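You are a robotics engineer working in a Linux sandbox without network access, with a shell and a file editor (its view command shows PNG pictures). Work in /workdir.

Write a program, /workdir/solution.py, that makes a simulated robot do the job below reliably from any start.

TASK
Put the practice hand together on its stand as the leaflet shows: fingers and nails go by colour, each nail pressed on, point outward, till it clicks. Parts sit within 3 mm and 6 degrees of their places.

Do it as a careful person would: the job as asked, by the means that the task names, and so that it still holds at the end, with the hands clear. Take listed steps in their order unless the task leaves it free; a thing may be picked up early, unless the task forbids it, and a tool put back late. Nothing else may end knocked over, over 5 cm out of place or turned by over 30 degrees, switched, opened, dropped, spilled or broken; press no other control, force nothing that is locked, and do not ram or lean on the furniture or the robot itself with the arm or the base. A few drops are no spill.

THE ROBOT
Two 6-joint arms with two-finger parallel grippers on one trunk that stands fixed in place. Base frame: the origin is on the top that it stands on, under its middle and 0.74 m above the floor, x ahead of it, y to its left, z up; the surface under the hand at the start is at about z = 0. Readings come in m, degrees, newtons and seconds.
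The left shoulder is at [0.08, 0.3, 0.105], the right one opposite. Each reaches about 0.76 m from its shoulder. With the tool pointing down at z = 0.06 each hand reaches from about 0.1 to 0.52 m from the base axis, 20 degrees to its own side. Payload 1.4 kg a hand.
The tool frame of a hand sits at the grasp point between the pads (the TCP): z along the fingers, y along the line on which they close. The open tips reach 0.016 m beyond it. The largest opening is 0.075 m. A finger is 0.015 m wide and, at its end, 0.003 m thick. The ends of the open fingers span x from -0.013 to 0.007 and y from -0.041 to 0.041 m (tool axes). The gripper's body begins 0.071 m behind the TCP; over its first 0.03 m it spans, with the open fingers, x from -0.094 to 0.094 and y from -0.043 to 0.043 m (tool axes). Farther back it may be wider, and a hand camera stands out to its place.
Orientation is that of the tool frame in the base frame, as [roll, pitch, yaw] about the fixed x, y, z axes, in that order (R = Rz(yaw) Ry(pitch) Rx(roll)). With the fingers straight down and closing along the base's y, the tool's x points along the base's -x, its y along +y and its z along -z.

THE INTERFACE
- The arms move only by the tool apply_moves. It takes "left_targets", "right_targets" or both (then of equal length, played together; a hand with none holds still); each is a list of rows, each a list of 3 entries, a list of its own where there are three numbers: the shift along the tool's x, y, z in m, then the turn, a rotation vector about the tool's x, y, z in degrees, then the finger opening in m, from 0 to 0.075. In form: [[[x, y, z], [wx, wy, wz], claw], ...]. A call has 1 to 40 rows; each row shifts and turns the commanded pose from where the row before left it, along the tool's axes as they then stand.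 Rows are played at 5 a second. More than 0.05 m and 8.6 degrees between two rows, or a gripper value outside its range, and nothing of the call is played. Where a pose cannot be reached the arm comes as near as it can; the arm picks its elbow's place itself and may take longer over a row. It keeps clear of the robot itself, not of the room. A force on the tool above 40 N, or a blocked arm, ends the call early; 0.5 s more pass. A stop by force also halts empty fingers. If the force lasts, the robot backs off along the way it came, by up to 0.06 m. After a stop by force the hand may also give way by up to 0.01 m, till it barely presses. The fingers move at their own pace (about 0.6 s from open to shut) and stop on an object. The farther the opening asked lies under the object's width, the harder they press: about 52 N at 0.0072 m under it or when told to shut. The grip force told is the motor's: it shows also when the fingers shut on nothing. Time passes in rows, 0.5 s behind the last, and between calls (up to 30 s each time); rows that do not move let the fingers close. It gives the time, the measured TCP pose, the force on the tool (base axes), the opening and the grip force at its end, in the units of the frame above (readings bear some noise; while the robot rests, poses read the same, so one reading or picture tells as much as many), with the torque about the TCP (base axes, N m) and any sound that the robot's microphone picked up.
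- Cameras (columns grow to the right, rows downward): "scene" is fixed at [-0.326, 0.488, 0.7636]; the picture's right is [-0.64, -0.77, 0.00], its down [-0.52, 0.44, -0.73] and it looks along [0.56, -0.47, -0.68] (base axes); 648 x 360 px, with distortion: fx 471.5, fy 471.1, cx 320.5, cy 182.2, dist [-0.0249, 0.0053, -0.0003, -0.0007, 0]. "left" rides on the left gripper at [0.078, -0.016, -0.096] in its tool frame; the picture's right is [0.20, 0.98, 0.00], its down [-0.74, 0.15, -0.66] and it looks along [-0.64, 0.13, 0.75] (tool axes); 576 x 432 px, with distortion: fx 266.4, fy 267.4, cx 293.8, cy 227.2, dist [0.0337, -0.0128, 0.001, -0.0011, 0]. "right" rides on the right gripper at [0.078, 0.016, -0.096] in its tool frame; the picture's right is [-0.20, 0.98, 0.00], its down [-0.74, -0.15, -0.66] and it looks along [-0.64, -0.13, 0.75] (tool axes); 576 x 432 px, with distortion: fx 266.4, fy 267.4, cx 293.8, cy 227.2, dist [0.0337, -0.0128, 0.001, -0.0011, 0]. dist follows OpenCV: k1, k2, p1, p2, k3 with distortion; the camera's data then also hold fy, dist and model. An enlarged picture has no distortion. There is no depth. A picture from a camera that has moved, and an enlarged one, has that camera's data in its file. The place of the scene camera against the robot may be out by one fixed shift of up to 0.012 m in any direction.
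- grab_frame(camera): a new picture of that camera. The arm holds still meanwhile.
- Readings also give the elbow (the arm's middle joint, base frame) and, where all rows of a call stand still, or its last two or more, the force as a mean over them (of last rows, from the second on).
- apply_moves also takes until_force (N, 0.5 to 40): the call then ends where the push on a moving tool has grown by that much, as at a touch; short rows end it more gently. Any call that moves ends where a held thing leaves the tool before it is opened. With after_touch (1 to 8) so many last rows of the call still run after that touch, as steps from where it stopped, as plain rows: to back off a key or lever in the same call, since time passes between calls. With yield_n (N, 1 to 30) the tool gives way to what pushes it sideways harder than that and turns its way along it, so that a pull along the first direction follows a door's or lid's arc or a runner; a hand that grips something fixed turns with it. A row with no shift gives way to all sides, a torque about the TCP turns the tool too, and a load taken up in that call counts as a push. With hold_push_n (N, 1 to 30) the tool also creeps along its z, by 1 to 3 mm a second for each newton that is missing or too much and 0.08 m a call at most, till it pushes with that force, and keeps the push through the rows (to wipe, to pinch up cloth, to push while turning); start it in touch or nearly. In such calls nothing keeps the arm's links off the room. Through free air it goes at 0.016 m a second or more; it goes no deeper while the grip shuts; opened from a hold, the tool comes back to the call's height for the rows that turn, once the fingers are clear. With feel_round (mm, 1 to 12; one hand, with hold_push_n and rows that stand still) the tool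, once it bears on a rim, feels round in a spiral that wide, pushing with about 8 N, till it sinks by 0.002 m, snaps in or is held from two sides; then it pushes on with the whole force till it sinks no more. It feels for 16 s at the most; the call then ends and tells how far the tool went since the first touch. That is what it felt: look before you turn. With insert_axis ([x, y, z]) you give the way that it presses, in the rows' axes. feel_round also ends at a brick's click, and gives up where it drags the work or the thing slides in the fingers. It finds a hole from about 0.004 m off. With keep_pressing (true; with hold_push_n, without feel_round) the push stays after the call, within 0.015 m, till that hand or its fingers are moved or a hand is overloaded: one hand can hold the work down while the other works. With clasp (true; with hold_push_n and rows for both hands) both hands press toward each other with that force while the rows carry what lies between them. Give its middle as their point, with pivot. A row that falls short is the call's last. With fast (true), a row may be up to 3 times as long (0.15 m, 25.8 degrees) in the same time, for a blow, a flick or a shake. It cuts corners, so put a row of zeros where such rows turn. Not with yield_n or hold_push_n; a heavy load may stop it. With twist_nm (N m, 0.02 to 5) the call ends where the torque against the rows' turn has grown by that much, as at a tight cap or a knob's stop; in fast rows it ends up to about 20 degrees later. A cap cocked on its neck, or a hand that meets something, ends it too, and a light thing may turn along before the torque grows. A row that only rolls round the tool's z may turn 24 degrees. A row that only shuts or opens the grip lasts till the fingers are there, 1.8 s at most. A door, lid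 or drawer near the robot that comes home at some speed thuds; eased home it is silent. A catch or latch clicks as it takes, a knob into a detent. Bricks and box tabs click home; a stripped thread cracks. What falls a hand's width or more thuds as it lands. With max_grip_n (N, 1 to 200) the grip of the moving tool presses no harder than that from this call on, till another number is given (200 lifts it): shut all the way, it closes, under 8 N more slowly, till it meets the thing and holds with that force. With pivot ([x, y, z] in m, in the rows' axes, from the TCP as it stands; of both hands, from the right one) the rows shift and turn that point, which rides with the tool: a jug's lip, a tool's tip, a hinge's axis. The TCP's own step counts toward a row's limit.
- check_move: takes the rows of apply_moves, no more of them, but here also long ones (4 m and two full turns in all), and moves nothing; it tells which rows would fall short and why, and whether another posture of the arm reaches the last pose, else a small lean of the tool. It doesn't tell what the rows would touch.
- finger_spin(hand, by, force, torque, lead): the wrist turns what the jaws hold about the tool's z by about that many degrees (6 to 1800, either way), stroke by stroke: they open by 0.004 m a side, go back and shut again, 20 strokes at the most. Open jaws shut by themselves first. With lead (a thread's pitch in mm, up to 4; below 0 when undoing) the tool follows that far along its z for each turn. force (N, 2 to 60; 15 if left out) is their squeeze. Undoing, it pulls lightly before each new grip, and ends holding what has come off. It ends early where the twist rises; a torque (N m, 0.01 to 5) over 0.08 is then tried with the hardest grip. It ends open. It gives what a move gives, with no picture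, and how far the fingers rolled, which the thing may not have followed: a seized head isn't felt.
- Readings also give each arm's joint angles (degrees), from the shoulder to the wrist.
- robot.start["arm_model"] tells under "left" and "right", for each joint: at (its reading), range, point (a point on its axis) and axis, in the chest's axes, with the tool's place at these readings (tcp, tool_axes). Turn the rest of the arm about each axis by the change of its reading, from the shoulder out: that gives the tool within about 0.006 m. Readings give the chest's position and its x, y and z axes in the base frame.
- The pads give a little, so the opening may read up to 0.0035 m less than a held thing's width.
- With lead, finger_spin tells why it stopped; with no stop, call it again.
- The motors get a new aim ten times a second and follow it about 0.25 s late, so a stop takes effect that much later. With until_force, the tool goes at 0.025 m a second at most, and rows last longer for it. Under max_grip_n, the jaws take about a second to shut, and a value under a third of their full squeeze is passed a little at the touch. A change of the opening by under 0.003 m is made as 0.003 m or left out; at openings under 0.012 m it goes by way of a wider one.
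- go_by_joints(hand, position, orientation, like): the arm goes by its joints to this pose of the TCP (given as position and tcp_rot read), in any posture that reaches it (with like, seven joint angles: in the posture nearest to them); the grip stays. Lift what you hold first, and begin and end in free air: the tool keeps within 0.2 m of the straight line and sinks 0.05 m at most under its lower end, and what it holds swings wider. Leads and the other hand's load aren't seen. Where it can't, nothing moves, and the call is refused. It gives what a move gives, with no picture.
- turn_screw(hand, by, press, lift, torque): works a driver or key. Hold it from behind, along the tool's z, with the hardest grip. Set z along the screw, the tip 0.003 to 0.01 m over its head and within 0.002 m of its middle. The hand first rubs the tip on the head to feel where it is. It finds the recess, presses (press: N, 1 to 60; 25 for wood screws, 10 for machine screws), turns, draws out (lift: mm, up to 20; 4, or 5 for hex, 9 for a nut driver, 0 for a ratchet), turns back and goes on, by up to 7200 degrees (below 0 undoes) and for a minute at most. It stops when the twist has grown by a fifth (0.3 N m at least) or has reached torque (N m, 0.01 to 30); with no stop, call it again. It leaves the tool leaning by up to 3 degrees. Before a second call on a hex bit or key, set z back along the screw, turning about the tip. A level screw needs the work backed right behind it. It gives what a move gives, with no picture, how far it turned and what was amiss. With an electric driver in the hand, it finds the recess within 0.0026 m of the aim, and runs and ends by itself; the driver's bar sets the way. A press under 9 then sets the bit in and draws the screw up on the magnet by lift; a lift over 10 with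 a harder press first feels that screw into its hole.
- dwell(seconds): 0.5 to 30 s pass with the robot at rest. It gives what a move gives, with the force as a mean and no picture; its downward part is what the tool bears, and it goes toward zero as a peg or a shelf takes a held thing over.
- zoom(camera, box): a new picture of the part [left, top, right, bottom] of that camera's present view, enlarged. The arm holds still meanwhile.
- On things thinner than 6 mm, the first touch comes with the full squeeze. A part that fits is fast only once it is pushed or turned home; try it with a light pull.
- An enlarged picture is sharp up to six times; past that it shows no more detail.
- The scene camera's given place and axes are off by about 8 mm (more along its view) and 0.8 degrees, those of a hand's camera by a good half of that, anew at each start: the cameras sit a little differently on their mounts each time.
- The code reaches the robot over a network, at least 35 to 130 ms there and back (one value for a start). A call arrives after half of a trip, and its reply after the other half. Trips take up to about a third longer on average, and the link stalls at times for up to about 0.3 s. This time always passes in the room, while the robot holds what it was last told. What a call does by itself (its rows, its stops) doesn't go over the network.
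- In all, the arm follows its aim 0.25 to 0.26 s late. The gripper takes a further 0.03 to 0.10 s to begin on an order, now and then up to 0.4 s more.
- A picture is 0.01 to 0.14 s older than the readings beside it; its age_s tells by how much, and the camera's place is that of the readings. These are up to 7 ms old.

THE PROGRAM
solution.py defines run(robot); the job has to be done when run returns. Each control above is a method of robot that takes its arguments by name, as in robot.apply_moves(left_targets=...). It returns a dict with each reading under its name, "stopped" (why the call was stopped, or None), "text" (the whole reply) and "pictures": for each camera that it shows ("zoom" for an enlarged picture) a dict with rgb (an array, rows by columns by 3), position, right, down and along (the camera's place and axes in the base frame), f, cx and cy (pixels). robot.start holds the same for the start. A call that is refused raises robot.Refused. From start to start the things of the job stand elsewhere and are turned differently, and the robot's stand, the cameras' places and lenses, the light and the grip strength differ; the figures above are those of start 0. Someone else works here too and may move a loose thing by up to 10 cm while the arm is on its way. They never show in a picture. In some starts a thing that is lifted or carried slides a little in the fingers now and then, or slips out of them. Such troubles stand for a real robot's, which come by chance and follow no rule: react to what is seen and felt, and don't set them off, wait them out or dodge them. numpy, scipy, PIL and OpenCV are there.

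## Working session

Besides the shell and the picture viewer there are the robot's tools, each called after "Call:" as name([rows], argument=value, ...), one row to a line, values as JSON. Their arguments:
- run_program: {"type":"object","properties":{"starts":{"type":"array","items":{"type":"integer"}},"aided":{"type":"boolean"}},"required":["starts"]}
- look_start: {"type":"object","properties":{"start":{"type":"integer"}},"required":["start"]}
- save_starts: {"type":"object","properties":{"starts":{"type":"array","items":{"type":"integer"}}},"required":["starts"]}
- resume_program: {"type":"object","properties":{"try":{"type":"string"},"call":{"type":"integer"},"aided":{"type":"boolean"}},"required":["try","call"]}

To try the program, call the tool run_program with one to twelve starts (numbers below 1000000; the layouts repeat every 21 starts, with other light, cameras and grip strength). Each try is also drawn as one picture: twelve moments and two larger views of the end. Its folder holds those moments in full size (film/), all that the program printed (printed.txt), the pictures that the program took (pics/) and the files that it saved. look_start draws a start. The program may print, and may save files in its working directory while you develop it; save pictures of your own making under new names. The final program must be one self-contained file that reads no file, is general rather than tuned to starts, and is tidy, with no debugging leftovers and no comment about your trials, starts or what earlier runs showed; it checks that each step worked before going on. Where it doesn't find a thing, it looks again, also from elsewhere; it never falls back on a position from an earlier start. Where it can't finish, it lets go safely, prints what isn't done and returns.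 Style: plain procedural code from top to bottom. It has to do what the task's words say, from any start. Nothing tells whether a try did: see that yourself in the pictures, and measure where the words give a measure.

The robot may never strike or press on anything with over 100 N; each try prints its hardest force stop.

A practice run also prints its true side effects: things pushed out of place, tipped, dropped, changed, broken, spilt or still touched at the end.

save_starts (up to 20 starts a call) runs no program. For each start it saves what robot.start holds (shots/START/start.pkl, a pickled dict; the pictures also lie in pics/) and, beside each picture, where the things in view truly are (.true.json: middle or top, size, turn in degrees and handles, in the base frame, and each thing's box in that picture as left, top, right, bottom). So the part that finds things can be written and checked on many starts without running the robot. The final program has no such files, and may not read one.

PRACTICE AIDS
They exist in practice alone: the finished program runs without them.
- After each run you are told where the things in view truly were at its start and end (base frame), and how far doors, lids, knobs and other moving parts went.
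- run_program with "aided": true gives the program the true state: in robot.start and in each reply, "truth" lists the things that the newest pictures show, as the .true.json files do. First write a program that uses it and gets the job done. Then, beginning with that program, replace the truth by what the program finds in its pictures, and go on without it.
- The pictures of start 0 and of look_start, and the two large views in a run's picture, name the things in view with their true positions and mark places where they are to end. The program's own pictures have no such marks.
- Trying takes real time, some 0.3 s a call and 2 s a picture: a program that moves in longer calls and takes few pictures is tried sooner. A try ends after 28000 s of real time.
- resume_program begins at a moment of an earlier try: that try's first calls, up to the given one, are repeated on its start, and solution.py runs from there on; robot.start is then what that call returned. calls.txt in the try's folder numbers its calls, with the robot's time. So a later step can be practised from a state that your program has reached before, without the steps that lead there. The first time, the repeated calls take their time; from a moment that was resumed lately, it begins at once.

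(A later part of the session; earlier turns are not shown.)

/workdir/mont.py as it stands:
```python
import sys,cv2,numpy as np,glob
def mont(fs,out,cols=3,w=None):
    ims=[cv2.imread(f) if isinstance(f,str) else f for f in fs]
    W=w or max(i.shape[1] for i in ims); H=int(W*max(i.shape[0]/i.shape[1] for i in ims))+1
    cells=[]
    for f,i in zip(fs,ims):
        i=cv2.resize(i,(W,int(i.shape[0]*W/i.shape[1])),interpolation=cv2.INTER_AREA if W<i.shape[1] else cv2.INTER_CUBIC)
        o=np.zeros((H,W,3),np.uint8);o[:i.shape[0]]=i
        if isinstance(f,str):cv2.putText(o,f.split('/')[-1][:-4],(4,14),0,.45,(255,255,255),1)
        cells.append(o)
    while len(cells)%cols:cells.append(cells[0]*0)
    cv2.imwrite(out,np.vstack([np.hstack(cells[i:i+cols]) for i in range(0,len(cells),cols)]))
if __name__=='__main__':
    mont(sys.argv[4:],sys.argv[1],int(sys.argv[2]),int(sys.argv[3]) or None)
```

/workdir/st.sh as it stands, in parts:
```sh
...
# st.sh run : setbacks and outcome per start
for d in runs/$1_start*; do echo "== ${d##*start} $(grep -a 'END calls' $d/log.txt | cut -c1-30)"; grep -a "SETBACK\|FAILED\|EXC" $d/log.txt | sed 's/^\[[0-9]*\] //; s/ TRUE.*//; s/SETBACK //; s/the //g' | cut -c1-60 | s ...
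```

```bash
cd /workdir; for s in 1008 1023 1021; do echo == $s; grep -a "SPOIL\|MEND\|RESULT\|SETBACK\|deliver\|slot\|STOP\|EXC\|shut" runs/056_start$s/log.txt | sed 's/  */ /g; s/\[ /[/g; s/ \]/]/g' | cut -c1-120; done
```

```text
== 1008
[177] slot True 0.24 8 8
[190] shut 14.8 T [155. -30. 8.] yaw -75 tilt 0
[191] SPOIL [133. -51. 3.8 -131.7 0. -36.]
[208] slot True 0.21 8 8
[217] shut 14.8 T [162. -75. 8.] yaw -132 tilt 0
[218] SPOIL [131. -59. 4.3 -119.2 0. -42.]
[235] slot True 0.22 8 8
[246] shut 15.0 T [163. -77. 8.] yaw -120 tilt 0
[247] SPOIL [141. -49. 3.8 -155.4 0. -36.]
[262] slot True 0.22 8 8
[273] shut 14.8 T [155. -81. 10.] yaw -157 tilt 0
[274] SPOIL [147. -29. 4.3 -104.8 0. -42.]
[290] SPOILT T [183. -41. 8.] yaw -106 tilt 0
[292] slot True 0.20 8 8
[292] MEND yellow finger [147.8 -30.9 0. -106. -0.1 0.] T [183. -41. 8.] yaw -106 tilt 0
[292] RESULT True T [183. -41. 8.] yaw -106 tilt 0
[296] slot True 0.22 8 8
[305] shut 15.6 T [226. -211. 8.] yaw -52 tilt 0
[307] SPOIL [241. -165. 4.3 97.4 0. 42.]
[337] slot True 0.26 8 8
[355] shut 16.0 T [202. -174. 8.] yaw 99 tilt 1
[357] SPOIL [203. -121. 5.5 -132.5 0. -54.]
[375] slot True 0.16 8 8
[388] shut 15.6 T [232. -146. 9.] yaw -135 tilt 1
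[389] SPOIL [231. -121. 5.5 136.1 0. 54.]
[409] slot True 0.11 8 8
[419] shut 15.2 T [206. -151. 9.] yaw 138 tilt 0
[420] SPOIL [197. -135. 4.9 -142.6 0. -48.]
[436] SPOILT T [219. -163. 8.] yaw -145 tilt 0
[438] slot True 0.21 8 8
[438] MEND green finger [195.5 -131.8 -0. -145. -0. -0.] T [219. -163. 8.] yaw -145 tilt 0
[438] RESULT True T [219. -163. 8.] yaw -145 tilt 0
[442] slot True 0.22 8 8
[457] shut 15.6 T [256. 8. 8.] yaw 85 tilt 1
[458] SPOIL [275. 23. 4.3 156.8 0. 42.]
[478] slot True 0.24 8 8
[489] shut 14.6 T [260. -7. 8.] yaw 160 tilt 0
[491] SPOIL [265. 19. 3.7 -177. 0. 36.]
[507] slot True 0.16 8 8
[518] shut 14.6 T [267. -16. 8.] yaw -175 tilt 0
[519] SPOIL [223. 37. 4.3 -134.6 0. -42.]
[537] slot True 0.18 14 14
[546] shut 14.6 T [247. 12. 8.] yaw -136 tilt 0
[548] SPOIL [191. 25. 3.7 -124.5 0. -36.]
[562] SPOILT T [223. 5. 8.] yaw -124 tilt 0
[565] slot True 0.18 8 8
[565] MEND blue finger [191.4 25.9 -0. -124.7 -0. -0.] T [223. 5. 8.] yaw -124 tilt 0
[565] RESULT True T [223. 5. 8.] yaw -124 tilt 0
== 1023
[121] slot True 0.32 8 8
[141] shut 15.8 T [317. 170. 8.] yaw 21 tilt 0
[142] SPOIL [315. 117. 4.9 13.7 -0. -48.]
[161] slot True 0.28 8 8
[183] shut 15.100000000000001 T [309. 151. 8.] yaw 16 tilt 0
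[185] SPOIL [311. 111. 3.8 27.9 0. -36.]
[203] slot True 0.21 8 8
[224] shut 15.8 T [294. 141. 8.] yaw 28 tilt 0
[226] SPOIL [335. 125. 3.2 20.1 0. -30.]
[240] slot True 0.63 7 8
[240] SPOILT T [322. 159. 8.] yaw 21 tilt 0
[240] MEND yellow finger [337.2 126.2 12.5 24.4 4.1 -177.5] T [322. 159. 8.] yaw 21 tilt 0
[252] shut 15.100000000000001 T [322. 159. 8.] yaw 21 tilt 0
[253] deliver [0.9 39.7 -5.9 90.1 -0.8 -4.7] seat inf rest 37.0 [135. 95. 0. -132.]
[281] slot True 0.16 8 8
[281] MEND yellow finger [121. 91.3 0. 16.4 0.1 -0.] T [111. 125. 8.] yaw 17 tilt 0
[281] RESULT True T [111. 125. 8.] yaw 17 tilt 0
[284] slot True 0.15 8 8
[311] shut 15.4 T [202. 165. 8.] yaw 75 tilt 0
[312] SPOIL [253. 143. 4.9 67.3 0. 48.]
[331] slot True 0.31 8 8
[353] shut 15.9 T [215. 157. 8.] yaw 68 tilt 0
[355] SPOIL [277. 131. 3.8 32.6 0. -36.]
[373] slot True 0.21 8 8
[394] shut 16.1 T [256. 162. 8.] yaw 33 tilt 1
[396] SPOIL [289. 141. 4.3 75.2 0. 42.]
[414] slot True 0.40 8 8
[433] shut 15.8 T [249. 149. 8.] yaw 74 tilt 0
[435] SPOIL [301. 133. 4.9 84.9 0. 48.]
[450] SPOILT T [260. 135. 8.] yaw 84 tilt 0
[454] slot True 0.35 8 8
[454] MEND green finger [300.2 130.7 -0. 83.8 0. 0.] T [260. 135. 8.] yaw 84 tilt 0
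[454] RESULT True T [260. 135. 8.] yaw 84 tilt 0
[457] slot True 0.73 8 8
[468] shut 16.1 T [376. 158. 8.] yaw -13 tilt 0
[469] SPOIL [397. 183. 5.9 73.9 0. -60.]
[490] slot True 1.10 6 8
[490] SPOILT T [362. 197. 8.] yaw 73 tilt 0
[490] MEND blue finger [397.8 186.8 13.7 74.2 2.6 176.7] T [362. 197. 8.] yaw 73 tilt 0
[501] shut 14.9 T [363. 196. 8.] yaw 73 tilt 0
[502] deliver [-0.1 41.7 -5.8 89.5 3.7 -4.9] seat inf rest 34.3 [447. 193. 0. 138.]
[517] MEND blue finger [447.7 196.8 10.9 74.9 2.6 139.2] T [415. 211. 8.] yaw 73 tilt 0
[533] shut 14.9 T [416. 211. 8.] yaw 73 tilt 0
[534] deliver [-8.8 42.1 -3.9 87.4 45.1 -1.9] seat inf rest 26.9 [441. 147. 0. 102.]
[550] slot True 0.23 8 8
[550] MEND blue finger [449. 153.6 -0. 62.2 -0. -0.] T [416. 170. 8.] yaw 62 tilt 0
[550] RESULT True T [416. 170. 8.] yaw 62 tilt 0
== 1021
[115] slot True 0.22 8 8
[126] shut 15.8 T [395. -441. 8.] yaw 113 tilt 1
[128] SPOIL [411. -455. 4.3 19.8 0. -42.]
[147] slot True 0.23 8 8
[156] shut 15.8 T [401. -421. 8.] yaw 19 tilt 1
[158] SPOIL [403. -465. 4.9 94.3 0. 48.]
[177] slot True 0.32 8 8
[187] shut 15.5 T [373. -470. 8.] yaw 98 tilt 1
[188] SPOIL [397. -463. 4.9 28.1 0. -48.]
[207] slot True 0.24 8 8
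[216] shut 15.8 T [385. -429. 8.] yaw 28 tilt 0
[217] SPOIL [405. -431. 4.9 128. 0. 48.]
[234] SPOILT T [382. -456. 8.] yaw 130 tilt 0
[237] slot True 0.27 8 8
[237] MEND yellow finger [407.3 -433. 0. 129.9 0. -0.] T [382. -456. 8.] yaw 130 tilt 0
[237] RESULT True T [382. -456. 8.] yaw 130 tilt 0
[243] slot True 0.24 8 8
[256] shut 15.2 T [568. -578. 8.] yaw -88 tilt 0
[257] SPOIL [531. -577. 2.6 159.6 0. 24.]
[274] slot True 0.16 8 8
[290] shut 15.8 T [520. -615. 10.] yaw 161 tilt 0
[291] SPOIL [507. -619. 6. -40.3 -0. -60.]
[316] slot True 0.20 8 8
[328] shut 16.8 T [541. -593. 8.] yaw -41 tilt 0
[330] SPOIL [503. -611. 6. 102.5 0. 60.]
[353] slot True 0.21 8 8
[362] shut 16.2 T [470. -624. 10.] yaw 103 tilt 0
[363] SPOIL [491. -637. 4.9 27.4 0. -48.]
[377] SPOILT T [478. -599. 8.] yaw 28 tilt 0
[379] slot True 0.21 8 8
[379] MEND green finger [493. -634.4 -0. 27.4 -0. -0.] T [478. -599. 8.] yaw 28 tilt 0
[379] RESULT True T [478. -599. 8.] yaw 28 tilt 0
[384] slot True 0.18 8 8
[397] shut 14.9 T [271. -399. 8.] yaw 113 tilt 0
[398] SPOIL [271. -381. 3.2 67.7 0. 30.]
[414] slot True 0.21 8 8
[424] shut 14.9 T [238. -368. 8.] yaw 65 tilt 0
[425] SPOIL [277. -365. 3.7 61.9 -0. -36.]
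[442] slot True 0.31 8 8
[451] shut 14.9 T [245. -346. 8.] yaw 63 tilt 0
[453] SPOIL [275. -337. 3.7 90.5 0. 36.]
[469] slot True 0.17 8 8
[479] shut 14.9 T [237. -339. 8.] yaw 90 tilt 0
[480] SPOIL [279. -369. 4.3 99.2 0. 42.]
[494] SPOILT T [241. -377. 8.] yaw 99 tilt 0
[497] slot True 0.21 8 8
[497] MEND blue finger [275.2 -370.6 0. 99.1 0. -0.1] T [241. -377. 8.] yaw 99 tilt 0
[497] RESULT True T [241. -377. 8.] yaw 99 tilt 0
```

```bash
cd /workdir && grep -a -B2 "slot True \(0.[4-9]\|1\)" runs/056_start1023/log.txt | cut -c1-150; fs=$(grep -a -B1 "slot True \(0.[3-9]\|1\)" runs/056_start1023/log.txt | grep guessed | awk '{printf "runs/056_start1023/f%03d.jpg ",$3}'); python3 mont.py v/a.png 4 480 $fs
```

```text
[240] examine yellow finger True 0.55 lead 0.10 [ 337.8  125.2   13.2   24.7    4.3 -177.4] T [322. 159.   8.] yaw 21 tilt 0
[240] guessed 47 m0.88 n44
[240] slot True 0.63 7 8
--
[414] examine green finger True 0.72 lead 0.25 [288.2 138.2  -0.5  74.2  -0.2   0. ] T [249. 149.   8.] yaw 74 tilt 0
[414] guessed 73 m1.00 n107
[414] slot True 0.40 8 8
--
[457] examine blue finger True 0.89 lead 0.33 [367.4 123.2   0.  -13.2  -0.3   0.2] T [375. 158.   8.] yaw -13 tilt 0
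[457] guessed 80 m1.00 n60
[457] slot True 0.73 8 8
--
[490] examine blue finger True 0.50 lead 0.31 [398.3 186.8  13.8  74.4   2.6 177.1] T [362. 197.   8.] yaw 73 tilt 0
[490] guessed 86 m0.94 n45
[490] slot True 1.10 6 8
```

View /workdir/v/a.png

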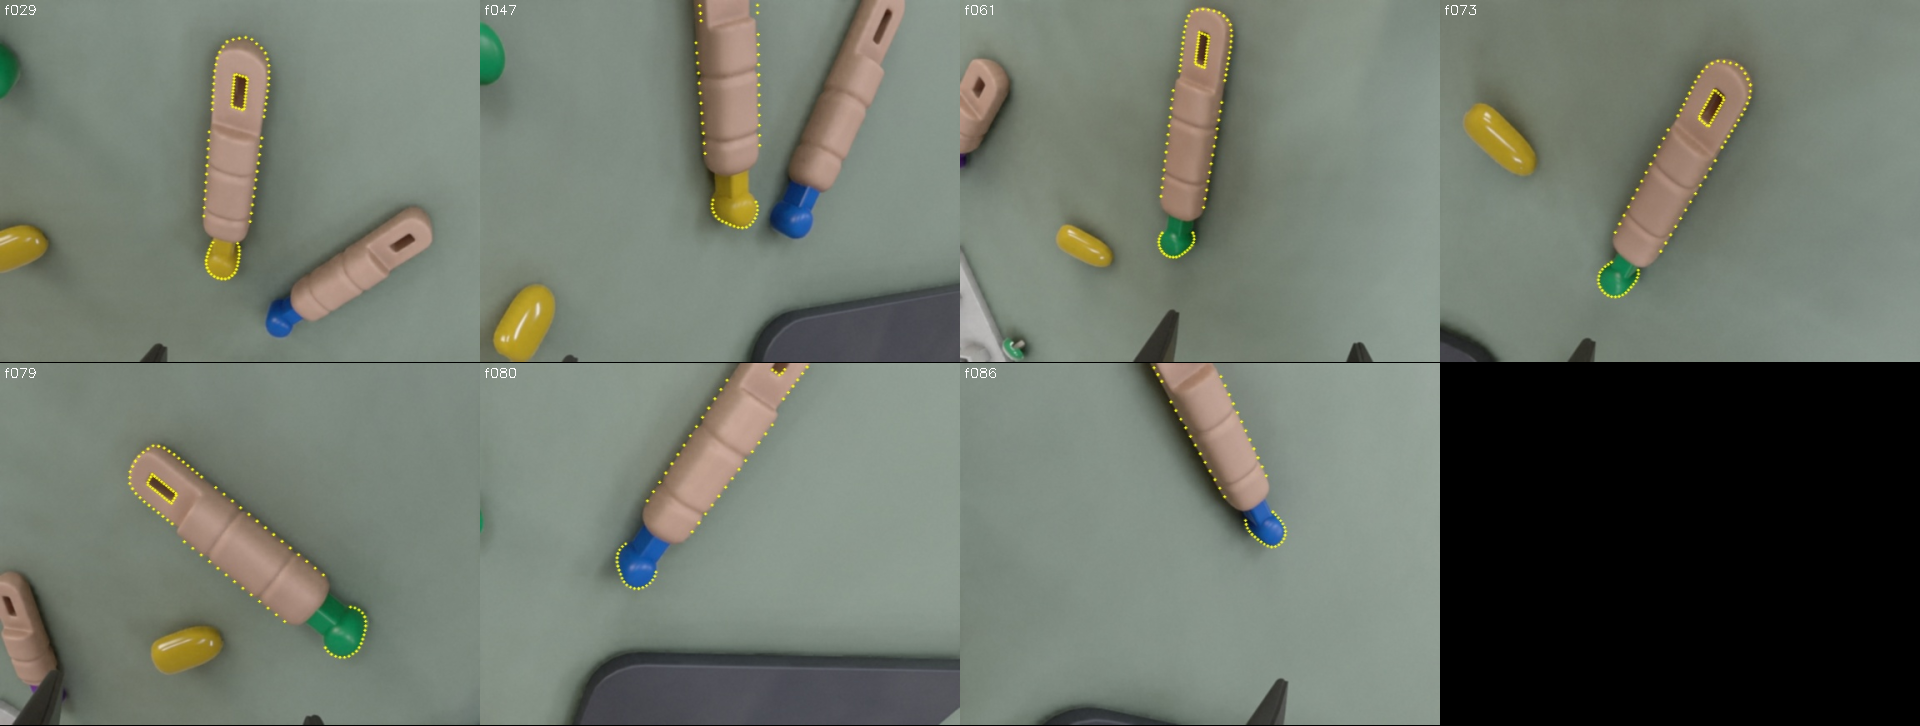

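```bash
cd /workdir && ls && wc -l src/*.py && cat src/75_finding.py
```

```text
__pycache__
ba1.py
ba2.py
ba3.py
ba4.py
ba5.py
ba6.py
ba7.py
build.py
cal1.py
cal2.py
col1.py
core.py
dev.py
e.py
e1.py
e2.py
ed.py
ex.py
f1.py
f2.py
g1.py
g2.py
hl1.py
hx.py
k1.py
k2.py
k3.py
k4.py
k5.py
k6.py
kin.py
lab.py
lf1.py
lf2.py
lf3.py
lf4.py
lg.sh
ls2.py
ls_truth.py
m_fing.py
m_nail.py
m_nail2.py
m_palm.py
m_palm2.py
m_stand.py
mock.py
mont.py
n1.py
n2.py
n3.py
n4.py
n5.py
n6.py
n7.py
o1.py
o10.py
o11.py
o12.py
o2.py
o3.py
o4.py
o5.py
o6.py
o7.py
o8.py
o9.py
off.py
p1.py
p2.py
p3.py
p4.py
p5.py
p6.py
p7.py
p8.py
p9.py
pics
pr1.py
pre.sh
q1.py
q10.py
q11.py
q12.py
q13.py
q14.py
q2.py
q3.py
q4.py
q5.py
q6.py
q7.py
q8.py
q9.py
r2.py
r_fing.py
refine.py
release.py
release_1.py
release_2.py
rp1.py
runs
shots
sl.sh
sol_chain.py
sol_dev.py
sol_keep.py
sol_nails.py
sol_palm.py
sol_roll.py
solution.py
src
src_033
src_037
src_040
src_041
src_042
src_049
src_052
src_old1
src_old2
src_old3
st.sh
start0
sv1.py
t1.py
t10.py
t11.py
t2.py
t3.py
t4.py
t5.py
t6.py
t7.py
t8.py
t9.py
v
   137 src/10_geometry.py
   222 src/20_shapes.py
   100 src/30_arm.py
   125 src/40_filter.py
   278 src/50_seeing.py
   219 src/60_moving.py
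   199 src/70_room.py
   131 src/74_spotting.py
   350 src/75_finding.py
   145 src/80_planning.py
   317 src/85_handling.py
   206 src/86_helping.py
    55 src/90_job.py
   187 src/95_run.py
  2671 total


# ---------------------------------------------------------------- finding things

NAIL_AT_REST = shift(z=5.9 * MM) @ spin(X, -24 * DEG)
NAIL_AREA = 350 * MM ** 2
VIEW_NOISE = np.diag(spread(0.7, 0.7, 0.7, 0.4, 0.4, 0.4) ** 2)


def rolled(body, rolls):
    """Poses in which a part touches a level top while it is rolled about its length by some degrees."""
    poses = spin(Y, np.array(rolls) * DEG)
    return raised(poses, -carry(poses, body.shape.corners)[..., Z].min(-1))


def rests_of(body):
    """The ways in which a thing can lie on a level top, the usual one first."""
    if body.kind == "nail":
        return [NAIL_AT_REST, *rolled(body, (0, -42, 42, -170, 170))]
    return [np.eye(4), *rolled(body, (-90, 90, -131, 131, 180) if body.kind == "finger" else ())]


def floors_under(job, point):
    """The heights of the level tops that a part round a point may lie on."""
    floors = [0.0]
    for body, height in ((job.stand, PLATE_TOP), (job.holder, HOLDER_TOP)):
        if body.pose is not None:
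            outside = (np.abs(carry(inverse(body.pose), [point])[0]) - body.shape.corners.max(0))[:2].max()
            floors = floors * bool(outside > -0.015) + [height * MM] * bool(outside < 0.015)
    return floors


def resting_poses(job, body, point, turn):
    """The poses in which a thing can lie over a point with its y axis turned by an angle."""
    floors = floors_under(job, point) if body.parent else [0.0]
    rests = [raised(rest, floor) for floor in floors for rest in rests_of(body)]
    if body.kind == "nail" and HOLDER_TOP * MM in floors:
        rests.append(shift(z=POST_TOP * MM))
    return shift(*point[:2]) @ spin(Z, turn) @ np.array(rests)


def settle(job, body):
    """Take in that a thing which was seen in its seat, or lying as usual on a top, is borne by it."""
    if body.seated:
        learn(job, body.parent, body, body.seat, HANDLING[body.kind].fit)
        return
    rests = resting_poses(job, body, body.pose[:3, 3], heading(body.pose))
    misses = length((step_between(body.pose, rests) / spread(1, 1, 4, *[13 if body.kind == "nail" else 4] * 2, 1))[:, 2:5])
    rest = rests[misses.argmin()]
    if misses.min() < 1:
        tilt = 5 if body.kind == "nail" or rest[Z, Z] < 0.9 else 0.2
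        learn(job, job.trunk, body, rest, certainty(np.inf, np.inf, 0.2 + tilt / 10, tilt, tilt, np.inf))


def guesses_at(job, view, body, pose):
    """The ways in which a thing can lie so as to show where it was spotted."""
    turns = heading(pose) + np.pi * np.arange(2 if body.kind in ("stand", "holder", "nail") else 1)
    if body is job.stand and job.palm.seated:
        turns = turns[np.cos(turns - heading(body.pose)) > 0]
    poses = np.vstack([resting_poses(job, body, pose[:3, 3], turn) for turn in turns])
    middle, *others = carry(np.vstack([[pose], poses]), body.shape.probes[0].points).mean(1)
    sight = middle - view.pose[:3, 3]
    poses[:, :3, 3] += middle - others + np.outer((others - middle)[:, Z] / min(sight[Z], -0.03), sight)
    return list(poses)


def fit_views(job, views, body, pose, spreads):
    """Fit a guess at a body's pose to one view after another. Its score is the mean quality of the fits."""
    covariance, score, fit = np.diag(spreads ** 2), 0.0, None
    for view in views:
        axes = block_diag(*[view.pose[:3, :3]] * 2)
        fit = fit_outline(job, view, body, inverse(view.pose) @ pose, axes.T @ covariance @ axes + VIEW_NOISE)
        if fit:
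            information = tempered(fit)
            information = axes @ np.linalg.solve(np.eye(6) + information @ VIEW_NOISE, information) @ axes.T
            gain = covariance @ np.linalg.solve(np.eye(6) + information @ covariance, information)
            pose = nudged(pose, gain @ step_between(pose, view.pose @ fit.seen))
            covariance = covariance - gain @ covariance
            score += (fit.quality - 0.005 * fit.surprise ** 2) / len(views)
    sound = bool(fit) and fit.match > 0.55 and fit.count > 0.2 * sum(part.count for part in body.shape.marks)
    return Record(pose=pose, score=score, fit=fit, sound=sound)


def best_of(guesses):
    """The best guess, with its lead over those that are turned much otherwise."""
    best = max(guesses, key=lambda guess: guess.score)
    rivals = [guess.score for guess in guesses if length(step_between(best.pose, guess.pose)[3:]) > 25 * DEG]
    best.lead = best.score - max(rivals, default=0)
    return best


def evidence_in(job, view, body, middle):
    """A smaller copy of a view that tells for each pixel what it counts for a nail's shell, or its tab, to lie there."""
    small = Record(pose=view.pose, focal=view.focal / 3, centre=(view.centre - 1) / 3, size=view.size // 3)
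    colour, table = (cv2.resize(view.signs[sort], small.size.tolist(), interpolation=cv2.INTER_AREA)
                     for sort in (body.colour, "table"))
    eye, rays = view.pose[:3, 3], rays_of(small, np.moveaxis(np.indices(small.size), 0, -1).swapaxes(0, 1))
    shows = in_sight(job, eye, eye + length(middle - eye) * rays.reshape(-1, 3), [body] + [arm.jaws for arm in job.arms])
    share = (shows.reshape(colour.shape) | (colour > 0)) * (length(middle - eye) / small.focal) ** 2 / NAIL_AREA
    small.worths = np.array([np.maximum(colour, 0.5 * colour), -0.7 * (colour + np.maximum(table, 0))]) * share
    return small


def coverage(evidence, body, poses):
    """How well a nail's shell and tab, drawn at each of some poses, cover what the views show of them."""
    scores = np.zeros(len(poses))
    for small in evidence:
        before_camera = inverse(small.pose) @ poses
        outlines = [(16 * project(small, carry(before_camera, part))).astype(np.int32) for part in body.shape.parts]
        for k, pose in enumerate(before_camera):
            canvas = np.full(small.worths.shape[1:], 2, np.uint8)
            for part in (0, 1) if pose[:3, Z] @ pose[:3, 3] > 0 else (1, 0):
                cv2.fillConvexPoly(canvas, cv2.convexHull(outlines[part][k]), part, cv2.LINE_8, 4)
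            scores[k] += small.worths[0][canvas == 0].sum() + small.worths[1][canvas == 1].sum()
    return scores / len(evidence)


def ray_to_nail(view, body):
    """The direction in which a view shows the middle of a nail's patch of colour."""
    pixels = np.argwhere(view.signs[body.colour] > 0.5)[:, ::-1]
    sight = view.spotted[:3, 3] - view.pose[:3, 3]
    pixels = pixels[length(np.cross(rays_of(view, pixels), sight)) < 0.022]
    return rays_of(view, np.array(cv2.minAreaRect(pixels.astype(np.float32))[0]))


def fit_nail(job, views, body):
    """A nail may lie anyhow, so try it in all attitudes where the views' lines of sight to it cross."""
    across = np.array([np.eye(3) - np.outer(ray, ray) for ray in (ray_to_nail(view, body) for view in views)])
    middle = np.linalg.lstsq(np.vstack(across), np.hstack([each @ view.pose[:3, 3] for each, view in zip(across, views)]), None)[0]
    evidence = [evidence_in(job, view, body, middle) for view in views]
    turns, pitches, rolls = combinations(np.arange(0, 360, 30), (-24, 0, 24), np.arange(0, 360, 45))
    poses = shift(*middle) @ spin(Z, turns * DEG) @ spin(X, pitches * DEG) @ spin(Y, rolls * DEG) @ shift(z=-3 * MM)
    poses = poses[np.argsort(-coverage(evidence, body, poses))[:24]]
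    for share in np.geomspace(1, 0.3, 6):
        steps = job.random.normal(0, share, (len(poses), 8, 6)) * spread(1.5, 1.5, 1.5, 8, 8, 6) * (np.arange(8) > 0)[:, None]
        trials = nudged(poses[:, None], steps)
        scores = coverage(evidence, body, trials.reshape(-1, 4, 4)).reshape(len(poses), -1)
        poses = trials[np.arange(len(poses)), scores.argmax(1)]
    guesses, spreads = [], spread(2, 2, 2, 9, 9, 8)
    for pose in poses[np.argsort(-scores.max(1))[:8]]:
        guess = fit_views(job, views, body, fit_views(job, views, body, pose, spreads).pose, spreads)
        guess.score += 2 * coverage(evidence, body, guess.pose[None])[0]
        guesses.append(guess)
    return best_of(guesses)


def adopt(job, view, body, guess, spreads):
    """Take a fitted guess for a thing's pose. What sits on the thing is taken to have gone along with it."""
    assume(job, body, guess.pose, spreads)
    if body.parent is None:
        body.pose = resting_poses(job, body, guess.pose[:3, 3], heading(guess.pose))[0]
    learn(job, view.camera, body, guess.fit.seen, tempered(guess.fit))
    view.pose = place_of(view.camera)
    for part in family_of(job, body)[1:]:
        if length(offset_of(part)[:3]) > 4 * MM:
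            rebase(job, part, lambda changes: place_of(part.parent, changes) @ part.seat, spread(1, 1, 0.3, 1, 1, 3))
            part.seen = False


def glimpse(job, view, signs, body):
    """Look all over a wide view for a thing, and note where it lies if it shows better than it did before."""
    pose, score = spot(job, view, signs, body)
    if score > max(0.7 if body.kind == "nail" else 0.3, body.likeness - 0.1):
        spreads = spread(3, 3, 0.5, 1, 1, 4) * (1 + 5 * radius_of(body))
        guess = best_of([fit_views(job, [view], body, start, spreads) for start in guesses_at(job, view, body, pose) if start[Z, Z] > 0.9])
        say('glimpse', body.name, '%.2f' % score, guess.sound, guess.fit and '%.2f %d' % (guess.fit.match, guess.fit.count), euler(guess.pose))
        if guess.sound or guess.fit and (body.kind == "nail" or body.parent and score > 0.6):
            adopt(job, view, body, guess, spread(50, 50, 3, 3, 3, 10) if body.parent else spread(50, 50, 0.3, 0.3, 0.3, 10))
            body.likeness = score
            if guess.sound and body.kind != "nail":
                map_free_space(job, body)
    if score > 0.4 and body.parent:
        rub_out(view, signs, body, pose)


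def survey(job, view):
    """Learn from the things that a wide view shows where they were expected, and look all over it for the others."""
    signs = signs_in(job, view)
    map_table(job, view, signs)
    for body in job.things:
        if body.hand:
            continue
        sure = body.seen or body.likeness and body.kind != "nail"
        if not (sure and observe(job, view, body)):
            if body.pose is not None and likeness(view, signs, body.shape.probes[:1], body.pose) < -0.5:
                body.seen, body.likeness = False, 0.0
            if not body.seen and (not body.seated or body is job.palm):
                glimpse(job, view, signs, body)
        if body.pose is not None:
            rub_out(view, signs, body, body.pose)


def go_to_look(job, points, distance, used, steepness):
    """Bring a hand's camera to look at points from a new side; None if neither can. A hand with a load is preferred."""
    def cost(arm):
        away = length(points.mean(0) - arm.foot)
        return abs(away - 0.35) + 0.2 * tool_pose(arm)[Z, 3] - (arm.load is not None)

    for farther in (1, 1.8):
        for arm in sorted(job.arms, key=cost):
            park(job, other_arm(job, arm))
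            direction = take_vantage(job, arm, points, farther * distance, used, steepness)
            if direction is not None:
                used.append(direction)
                return arm.camera
    return None


def sight_of(job, camera, body, pose, margin):
    """An enlarged view of where a thing is thought to be, with its signs and with where the thing was spotted in it."""
    view = view_of(job, camera, carry(pose, body.shape.corners), margin)
    view.signs = signs_in(job, view)
    for other in job.things:
        if other is not body and other.pose is not None:
            rub_out(view, view.signs, other, place_of(other))
    view.spotted, score = spot(job, view, view.signs, body, 6 * (body.kind == "palm"))
    view.shows = score > 0.4
    return view


def brightness_at(view, points):
    return np.median(sample(view.image, pixels_of(view, points)).mean(-1), -1)


def pins_show(view, pose):
    """Whether the heads of both pins show where a pose of the stand has them. Only they tell which way it faces."""
    rings = np.array([[ring(PIN_MIDDLE[X], PIN_MIDDLE[Y] + at, PIN_TOP, radius) for at in HOLES] for radius in (1.5, 9)])
    heads, around = brightness_at(view, carry(pose, rings * MM))
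    return within(view, pixels_of(view, carry(pose, rings * MM))).all() and (heads > 1.15 * around).all()


def slot_shows(job, view, body, pose):
    """Whether a finger's slot is darker than the bed round it where a pose has them, unless something hides it."""
    slot = body.shape.marks[-1]
    middle = slot.corners.mean(0)
    inside, bed = carry(pose, middle + (slot.corners - middle) * np.array([[(0.3, 0.6, 1)], [(2.4, 0.6, 1)]]))
    if slot.sort != "dark" or not in_sight(job, view.pose[:3, 3], inside, [body]).all():
        return True
    H.ratio = brightness_at(view, inside) / brightness_at(view, bed)
    return brightness_at(view, inside) < 0.75 * brightness_at(view, bed)


def credible(job, view, body, pose):
    """Whether more than its outline speaks for a pose: pins and slots have to show, and a seated finger is upright."""
    if body is job.stand:
        return job.palm.seated or pins_show(view, pose)
    if body.kind == "finger" and pose[Z, Z] > 0.8:
        return slot_shows(job, view, body, pose)
    if body.kind == "finger" and job.palm.pose is not None:
        return length((carry(pose, [(0, 0, 8 * MM)])[0] - seat_of(body)[:3, 3])[:2]) > 0.015
    return True


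def examine(job, body):
    """Go near where a thing is thought to be, and look at it from new sides until it is clear how it lies."""
    is_nail, pose, used, views, poses = body.kind == "nail", body.pose, [], [], [body.pose]
    if body.parent and body.parent.pose is not None and length(offset_of(body)[:3]) < 0.03:
        poses.append(seat_of(body))
    for left in (3, 2, 1, 0):
        camera = go_to_look(job, carry(pose, body.shape.corners), 0.17 + radius_of(body), used, (45 if is_nail else 55) * DEG)
        if camera is None:
            return False
        doubt = 0 if views else doubt_of(job, camera, body)
        view = sight_of(job, camera, body, pose, 0.02 + 2 * doubt)
        if view.shows and doubt > radius_of(body) / 3:
            view = sight_of(job, camera, body, view.spotted, 0.02)
        if not view.shows and (is_nail or not body.seated):
            if left < 3 and not views:
                return False
            continue
        views.append(view)
        if is_nail and len(views) == 1:
            pose = view.spotted
            continue
        if is_nail:
            guess = fit_nail(job, views, body)
            clear = guess.sound and guess.score > 1.1 and guess.lead > 0.06 * left
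        else:
            poses += guesses_at(job, view, body, view.spotted) + [view.spotted] if view.shows else []
            spreads = spread(2, 2, 2, 7, 7, 6) if body.parent else spread(2, 2, 0.2, 0.5, 0.5, 3)
            guesses = [fit_views(job, views[-2:], body, start, spreads) for start in poses[:2] + poses[:1:-1][:14]]
            for each in guesses:
                each.score -= 0.1 * (each.pose[Z, Z] < 0.8)
            told = [each for each in guesses if credible(job, view, body, each.pose)]
            guess = best_of(told or guesses)
            clear = guess.sound and (len(views) > 1 or guess.fit.match > 0.75) and (bool(told) or left == 0)
        say('examine', body.name, clear, '%.2f lead %.2f' % (guess.score, guess.lead), euler(guess.pose), tr(body))
        show(job, view, body, guess)
        say('slot', credible(job, view, body, guess.pose), '%.2f' % H.ratio, len(told), len(guesses)) if body.kind == 'finger' else None
        pose = guess.pose
        if clear:
            adopt(job, view, body, guess, spread(4, 4, 3, 3, 3, 4) if body.parent else spread(10, 10, 0.3, 0.3, 0.3, 5))
            body.seen, body.likeness, body.seated = True, 1.0, in_seat(body)
            look_round(job, camera, body)
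            settle(job, body)
            map_free_space(job, body)
            return True
    return False


def look_round(job, camera, body):
    """Look also at the things that lie close enough to a loose part to be in the jaws' way."""
    for other in job.things if body.parent and not body.seated else ():
        if other is not body and other.pose is not None and not other.hand:
            if gap_to_solids(other.shape.solids, carry(inverse(other.pose), corners_of(body))).min() < 0.02:
                look_at(job, camera, other)


def search(job, last_place):
    """Survey one wide view after another: round the last known place, from the scene camera, and from all over."""
    places, used = map_points(0.05).reshape(-1, 3), []
    reach = np.min([length(places - arm.foot) for arm in job.arms], 0)
    places = places[(reach < 0.65) & (reach > 0.12) & (places[:, X] > 0.05)]
    promise = np.exp(-length(places - (places.mean(0) if last_place is None else last_place)) / 0.25)
    for turn in range(10):
        if turn % 5 == (last_place is not None):
            for arm in job.arms:
                park(job, arm)
            survey(job, wide_view(job, job.scene, 3))
        else:
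            target = places[(promise * (job.table[cells_of(places, FINE)] + 0.1)).argmax()]
            promise *= 1 - 0.9 * np.exp(-(length(places - target) / 0.2) ** 2)
            camera = go_to_look(job, target[None], 0.33 if job.known[cells_of(target, FINE)] else 0.5, used, 65 * DEG)
            if camera is None:
                continue
            survey(job, wide_view(job, camera, 2))
        yield


def find(job, body):
    """See a thing from near, searching for it if it is not where it was.

    It may have been moved with what it sat on, and a finger may have come along with the nail in a hand.
    """
    seated = body.seated
    if body.likeness and examine(job, body) and body.seated >= seated:
        return
    if seated:
        body.seated, body.parent.seen = True, False
        find(job, body.parent)
        if examine(job, body):
            return
    for arm in job.arms if body.kind == "finger" else ():
        clear_away(job, arm)
    body.likeness, body.seated = 0.0, False
    for _ in search(job, None if body.pose is None else body.pose[:3, 3]):
        if body.likeness and examine(job, body):
            return
        body.likeness = 0.0
    raise Setback(f"the {body.name} is nowhere to be seen")
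```

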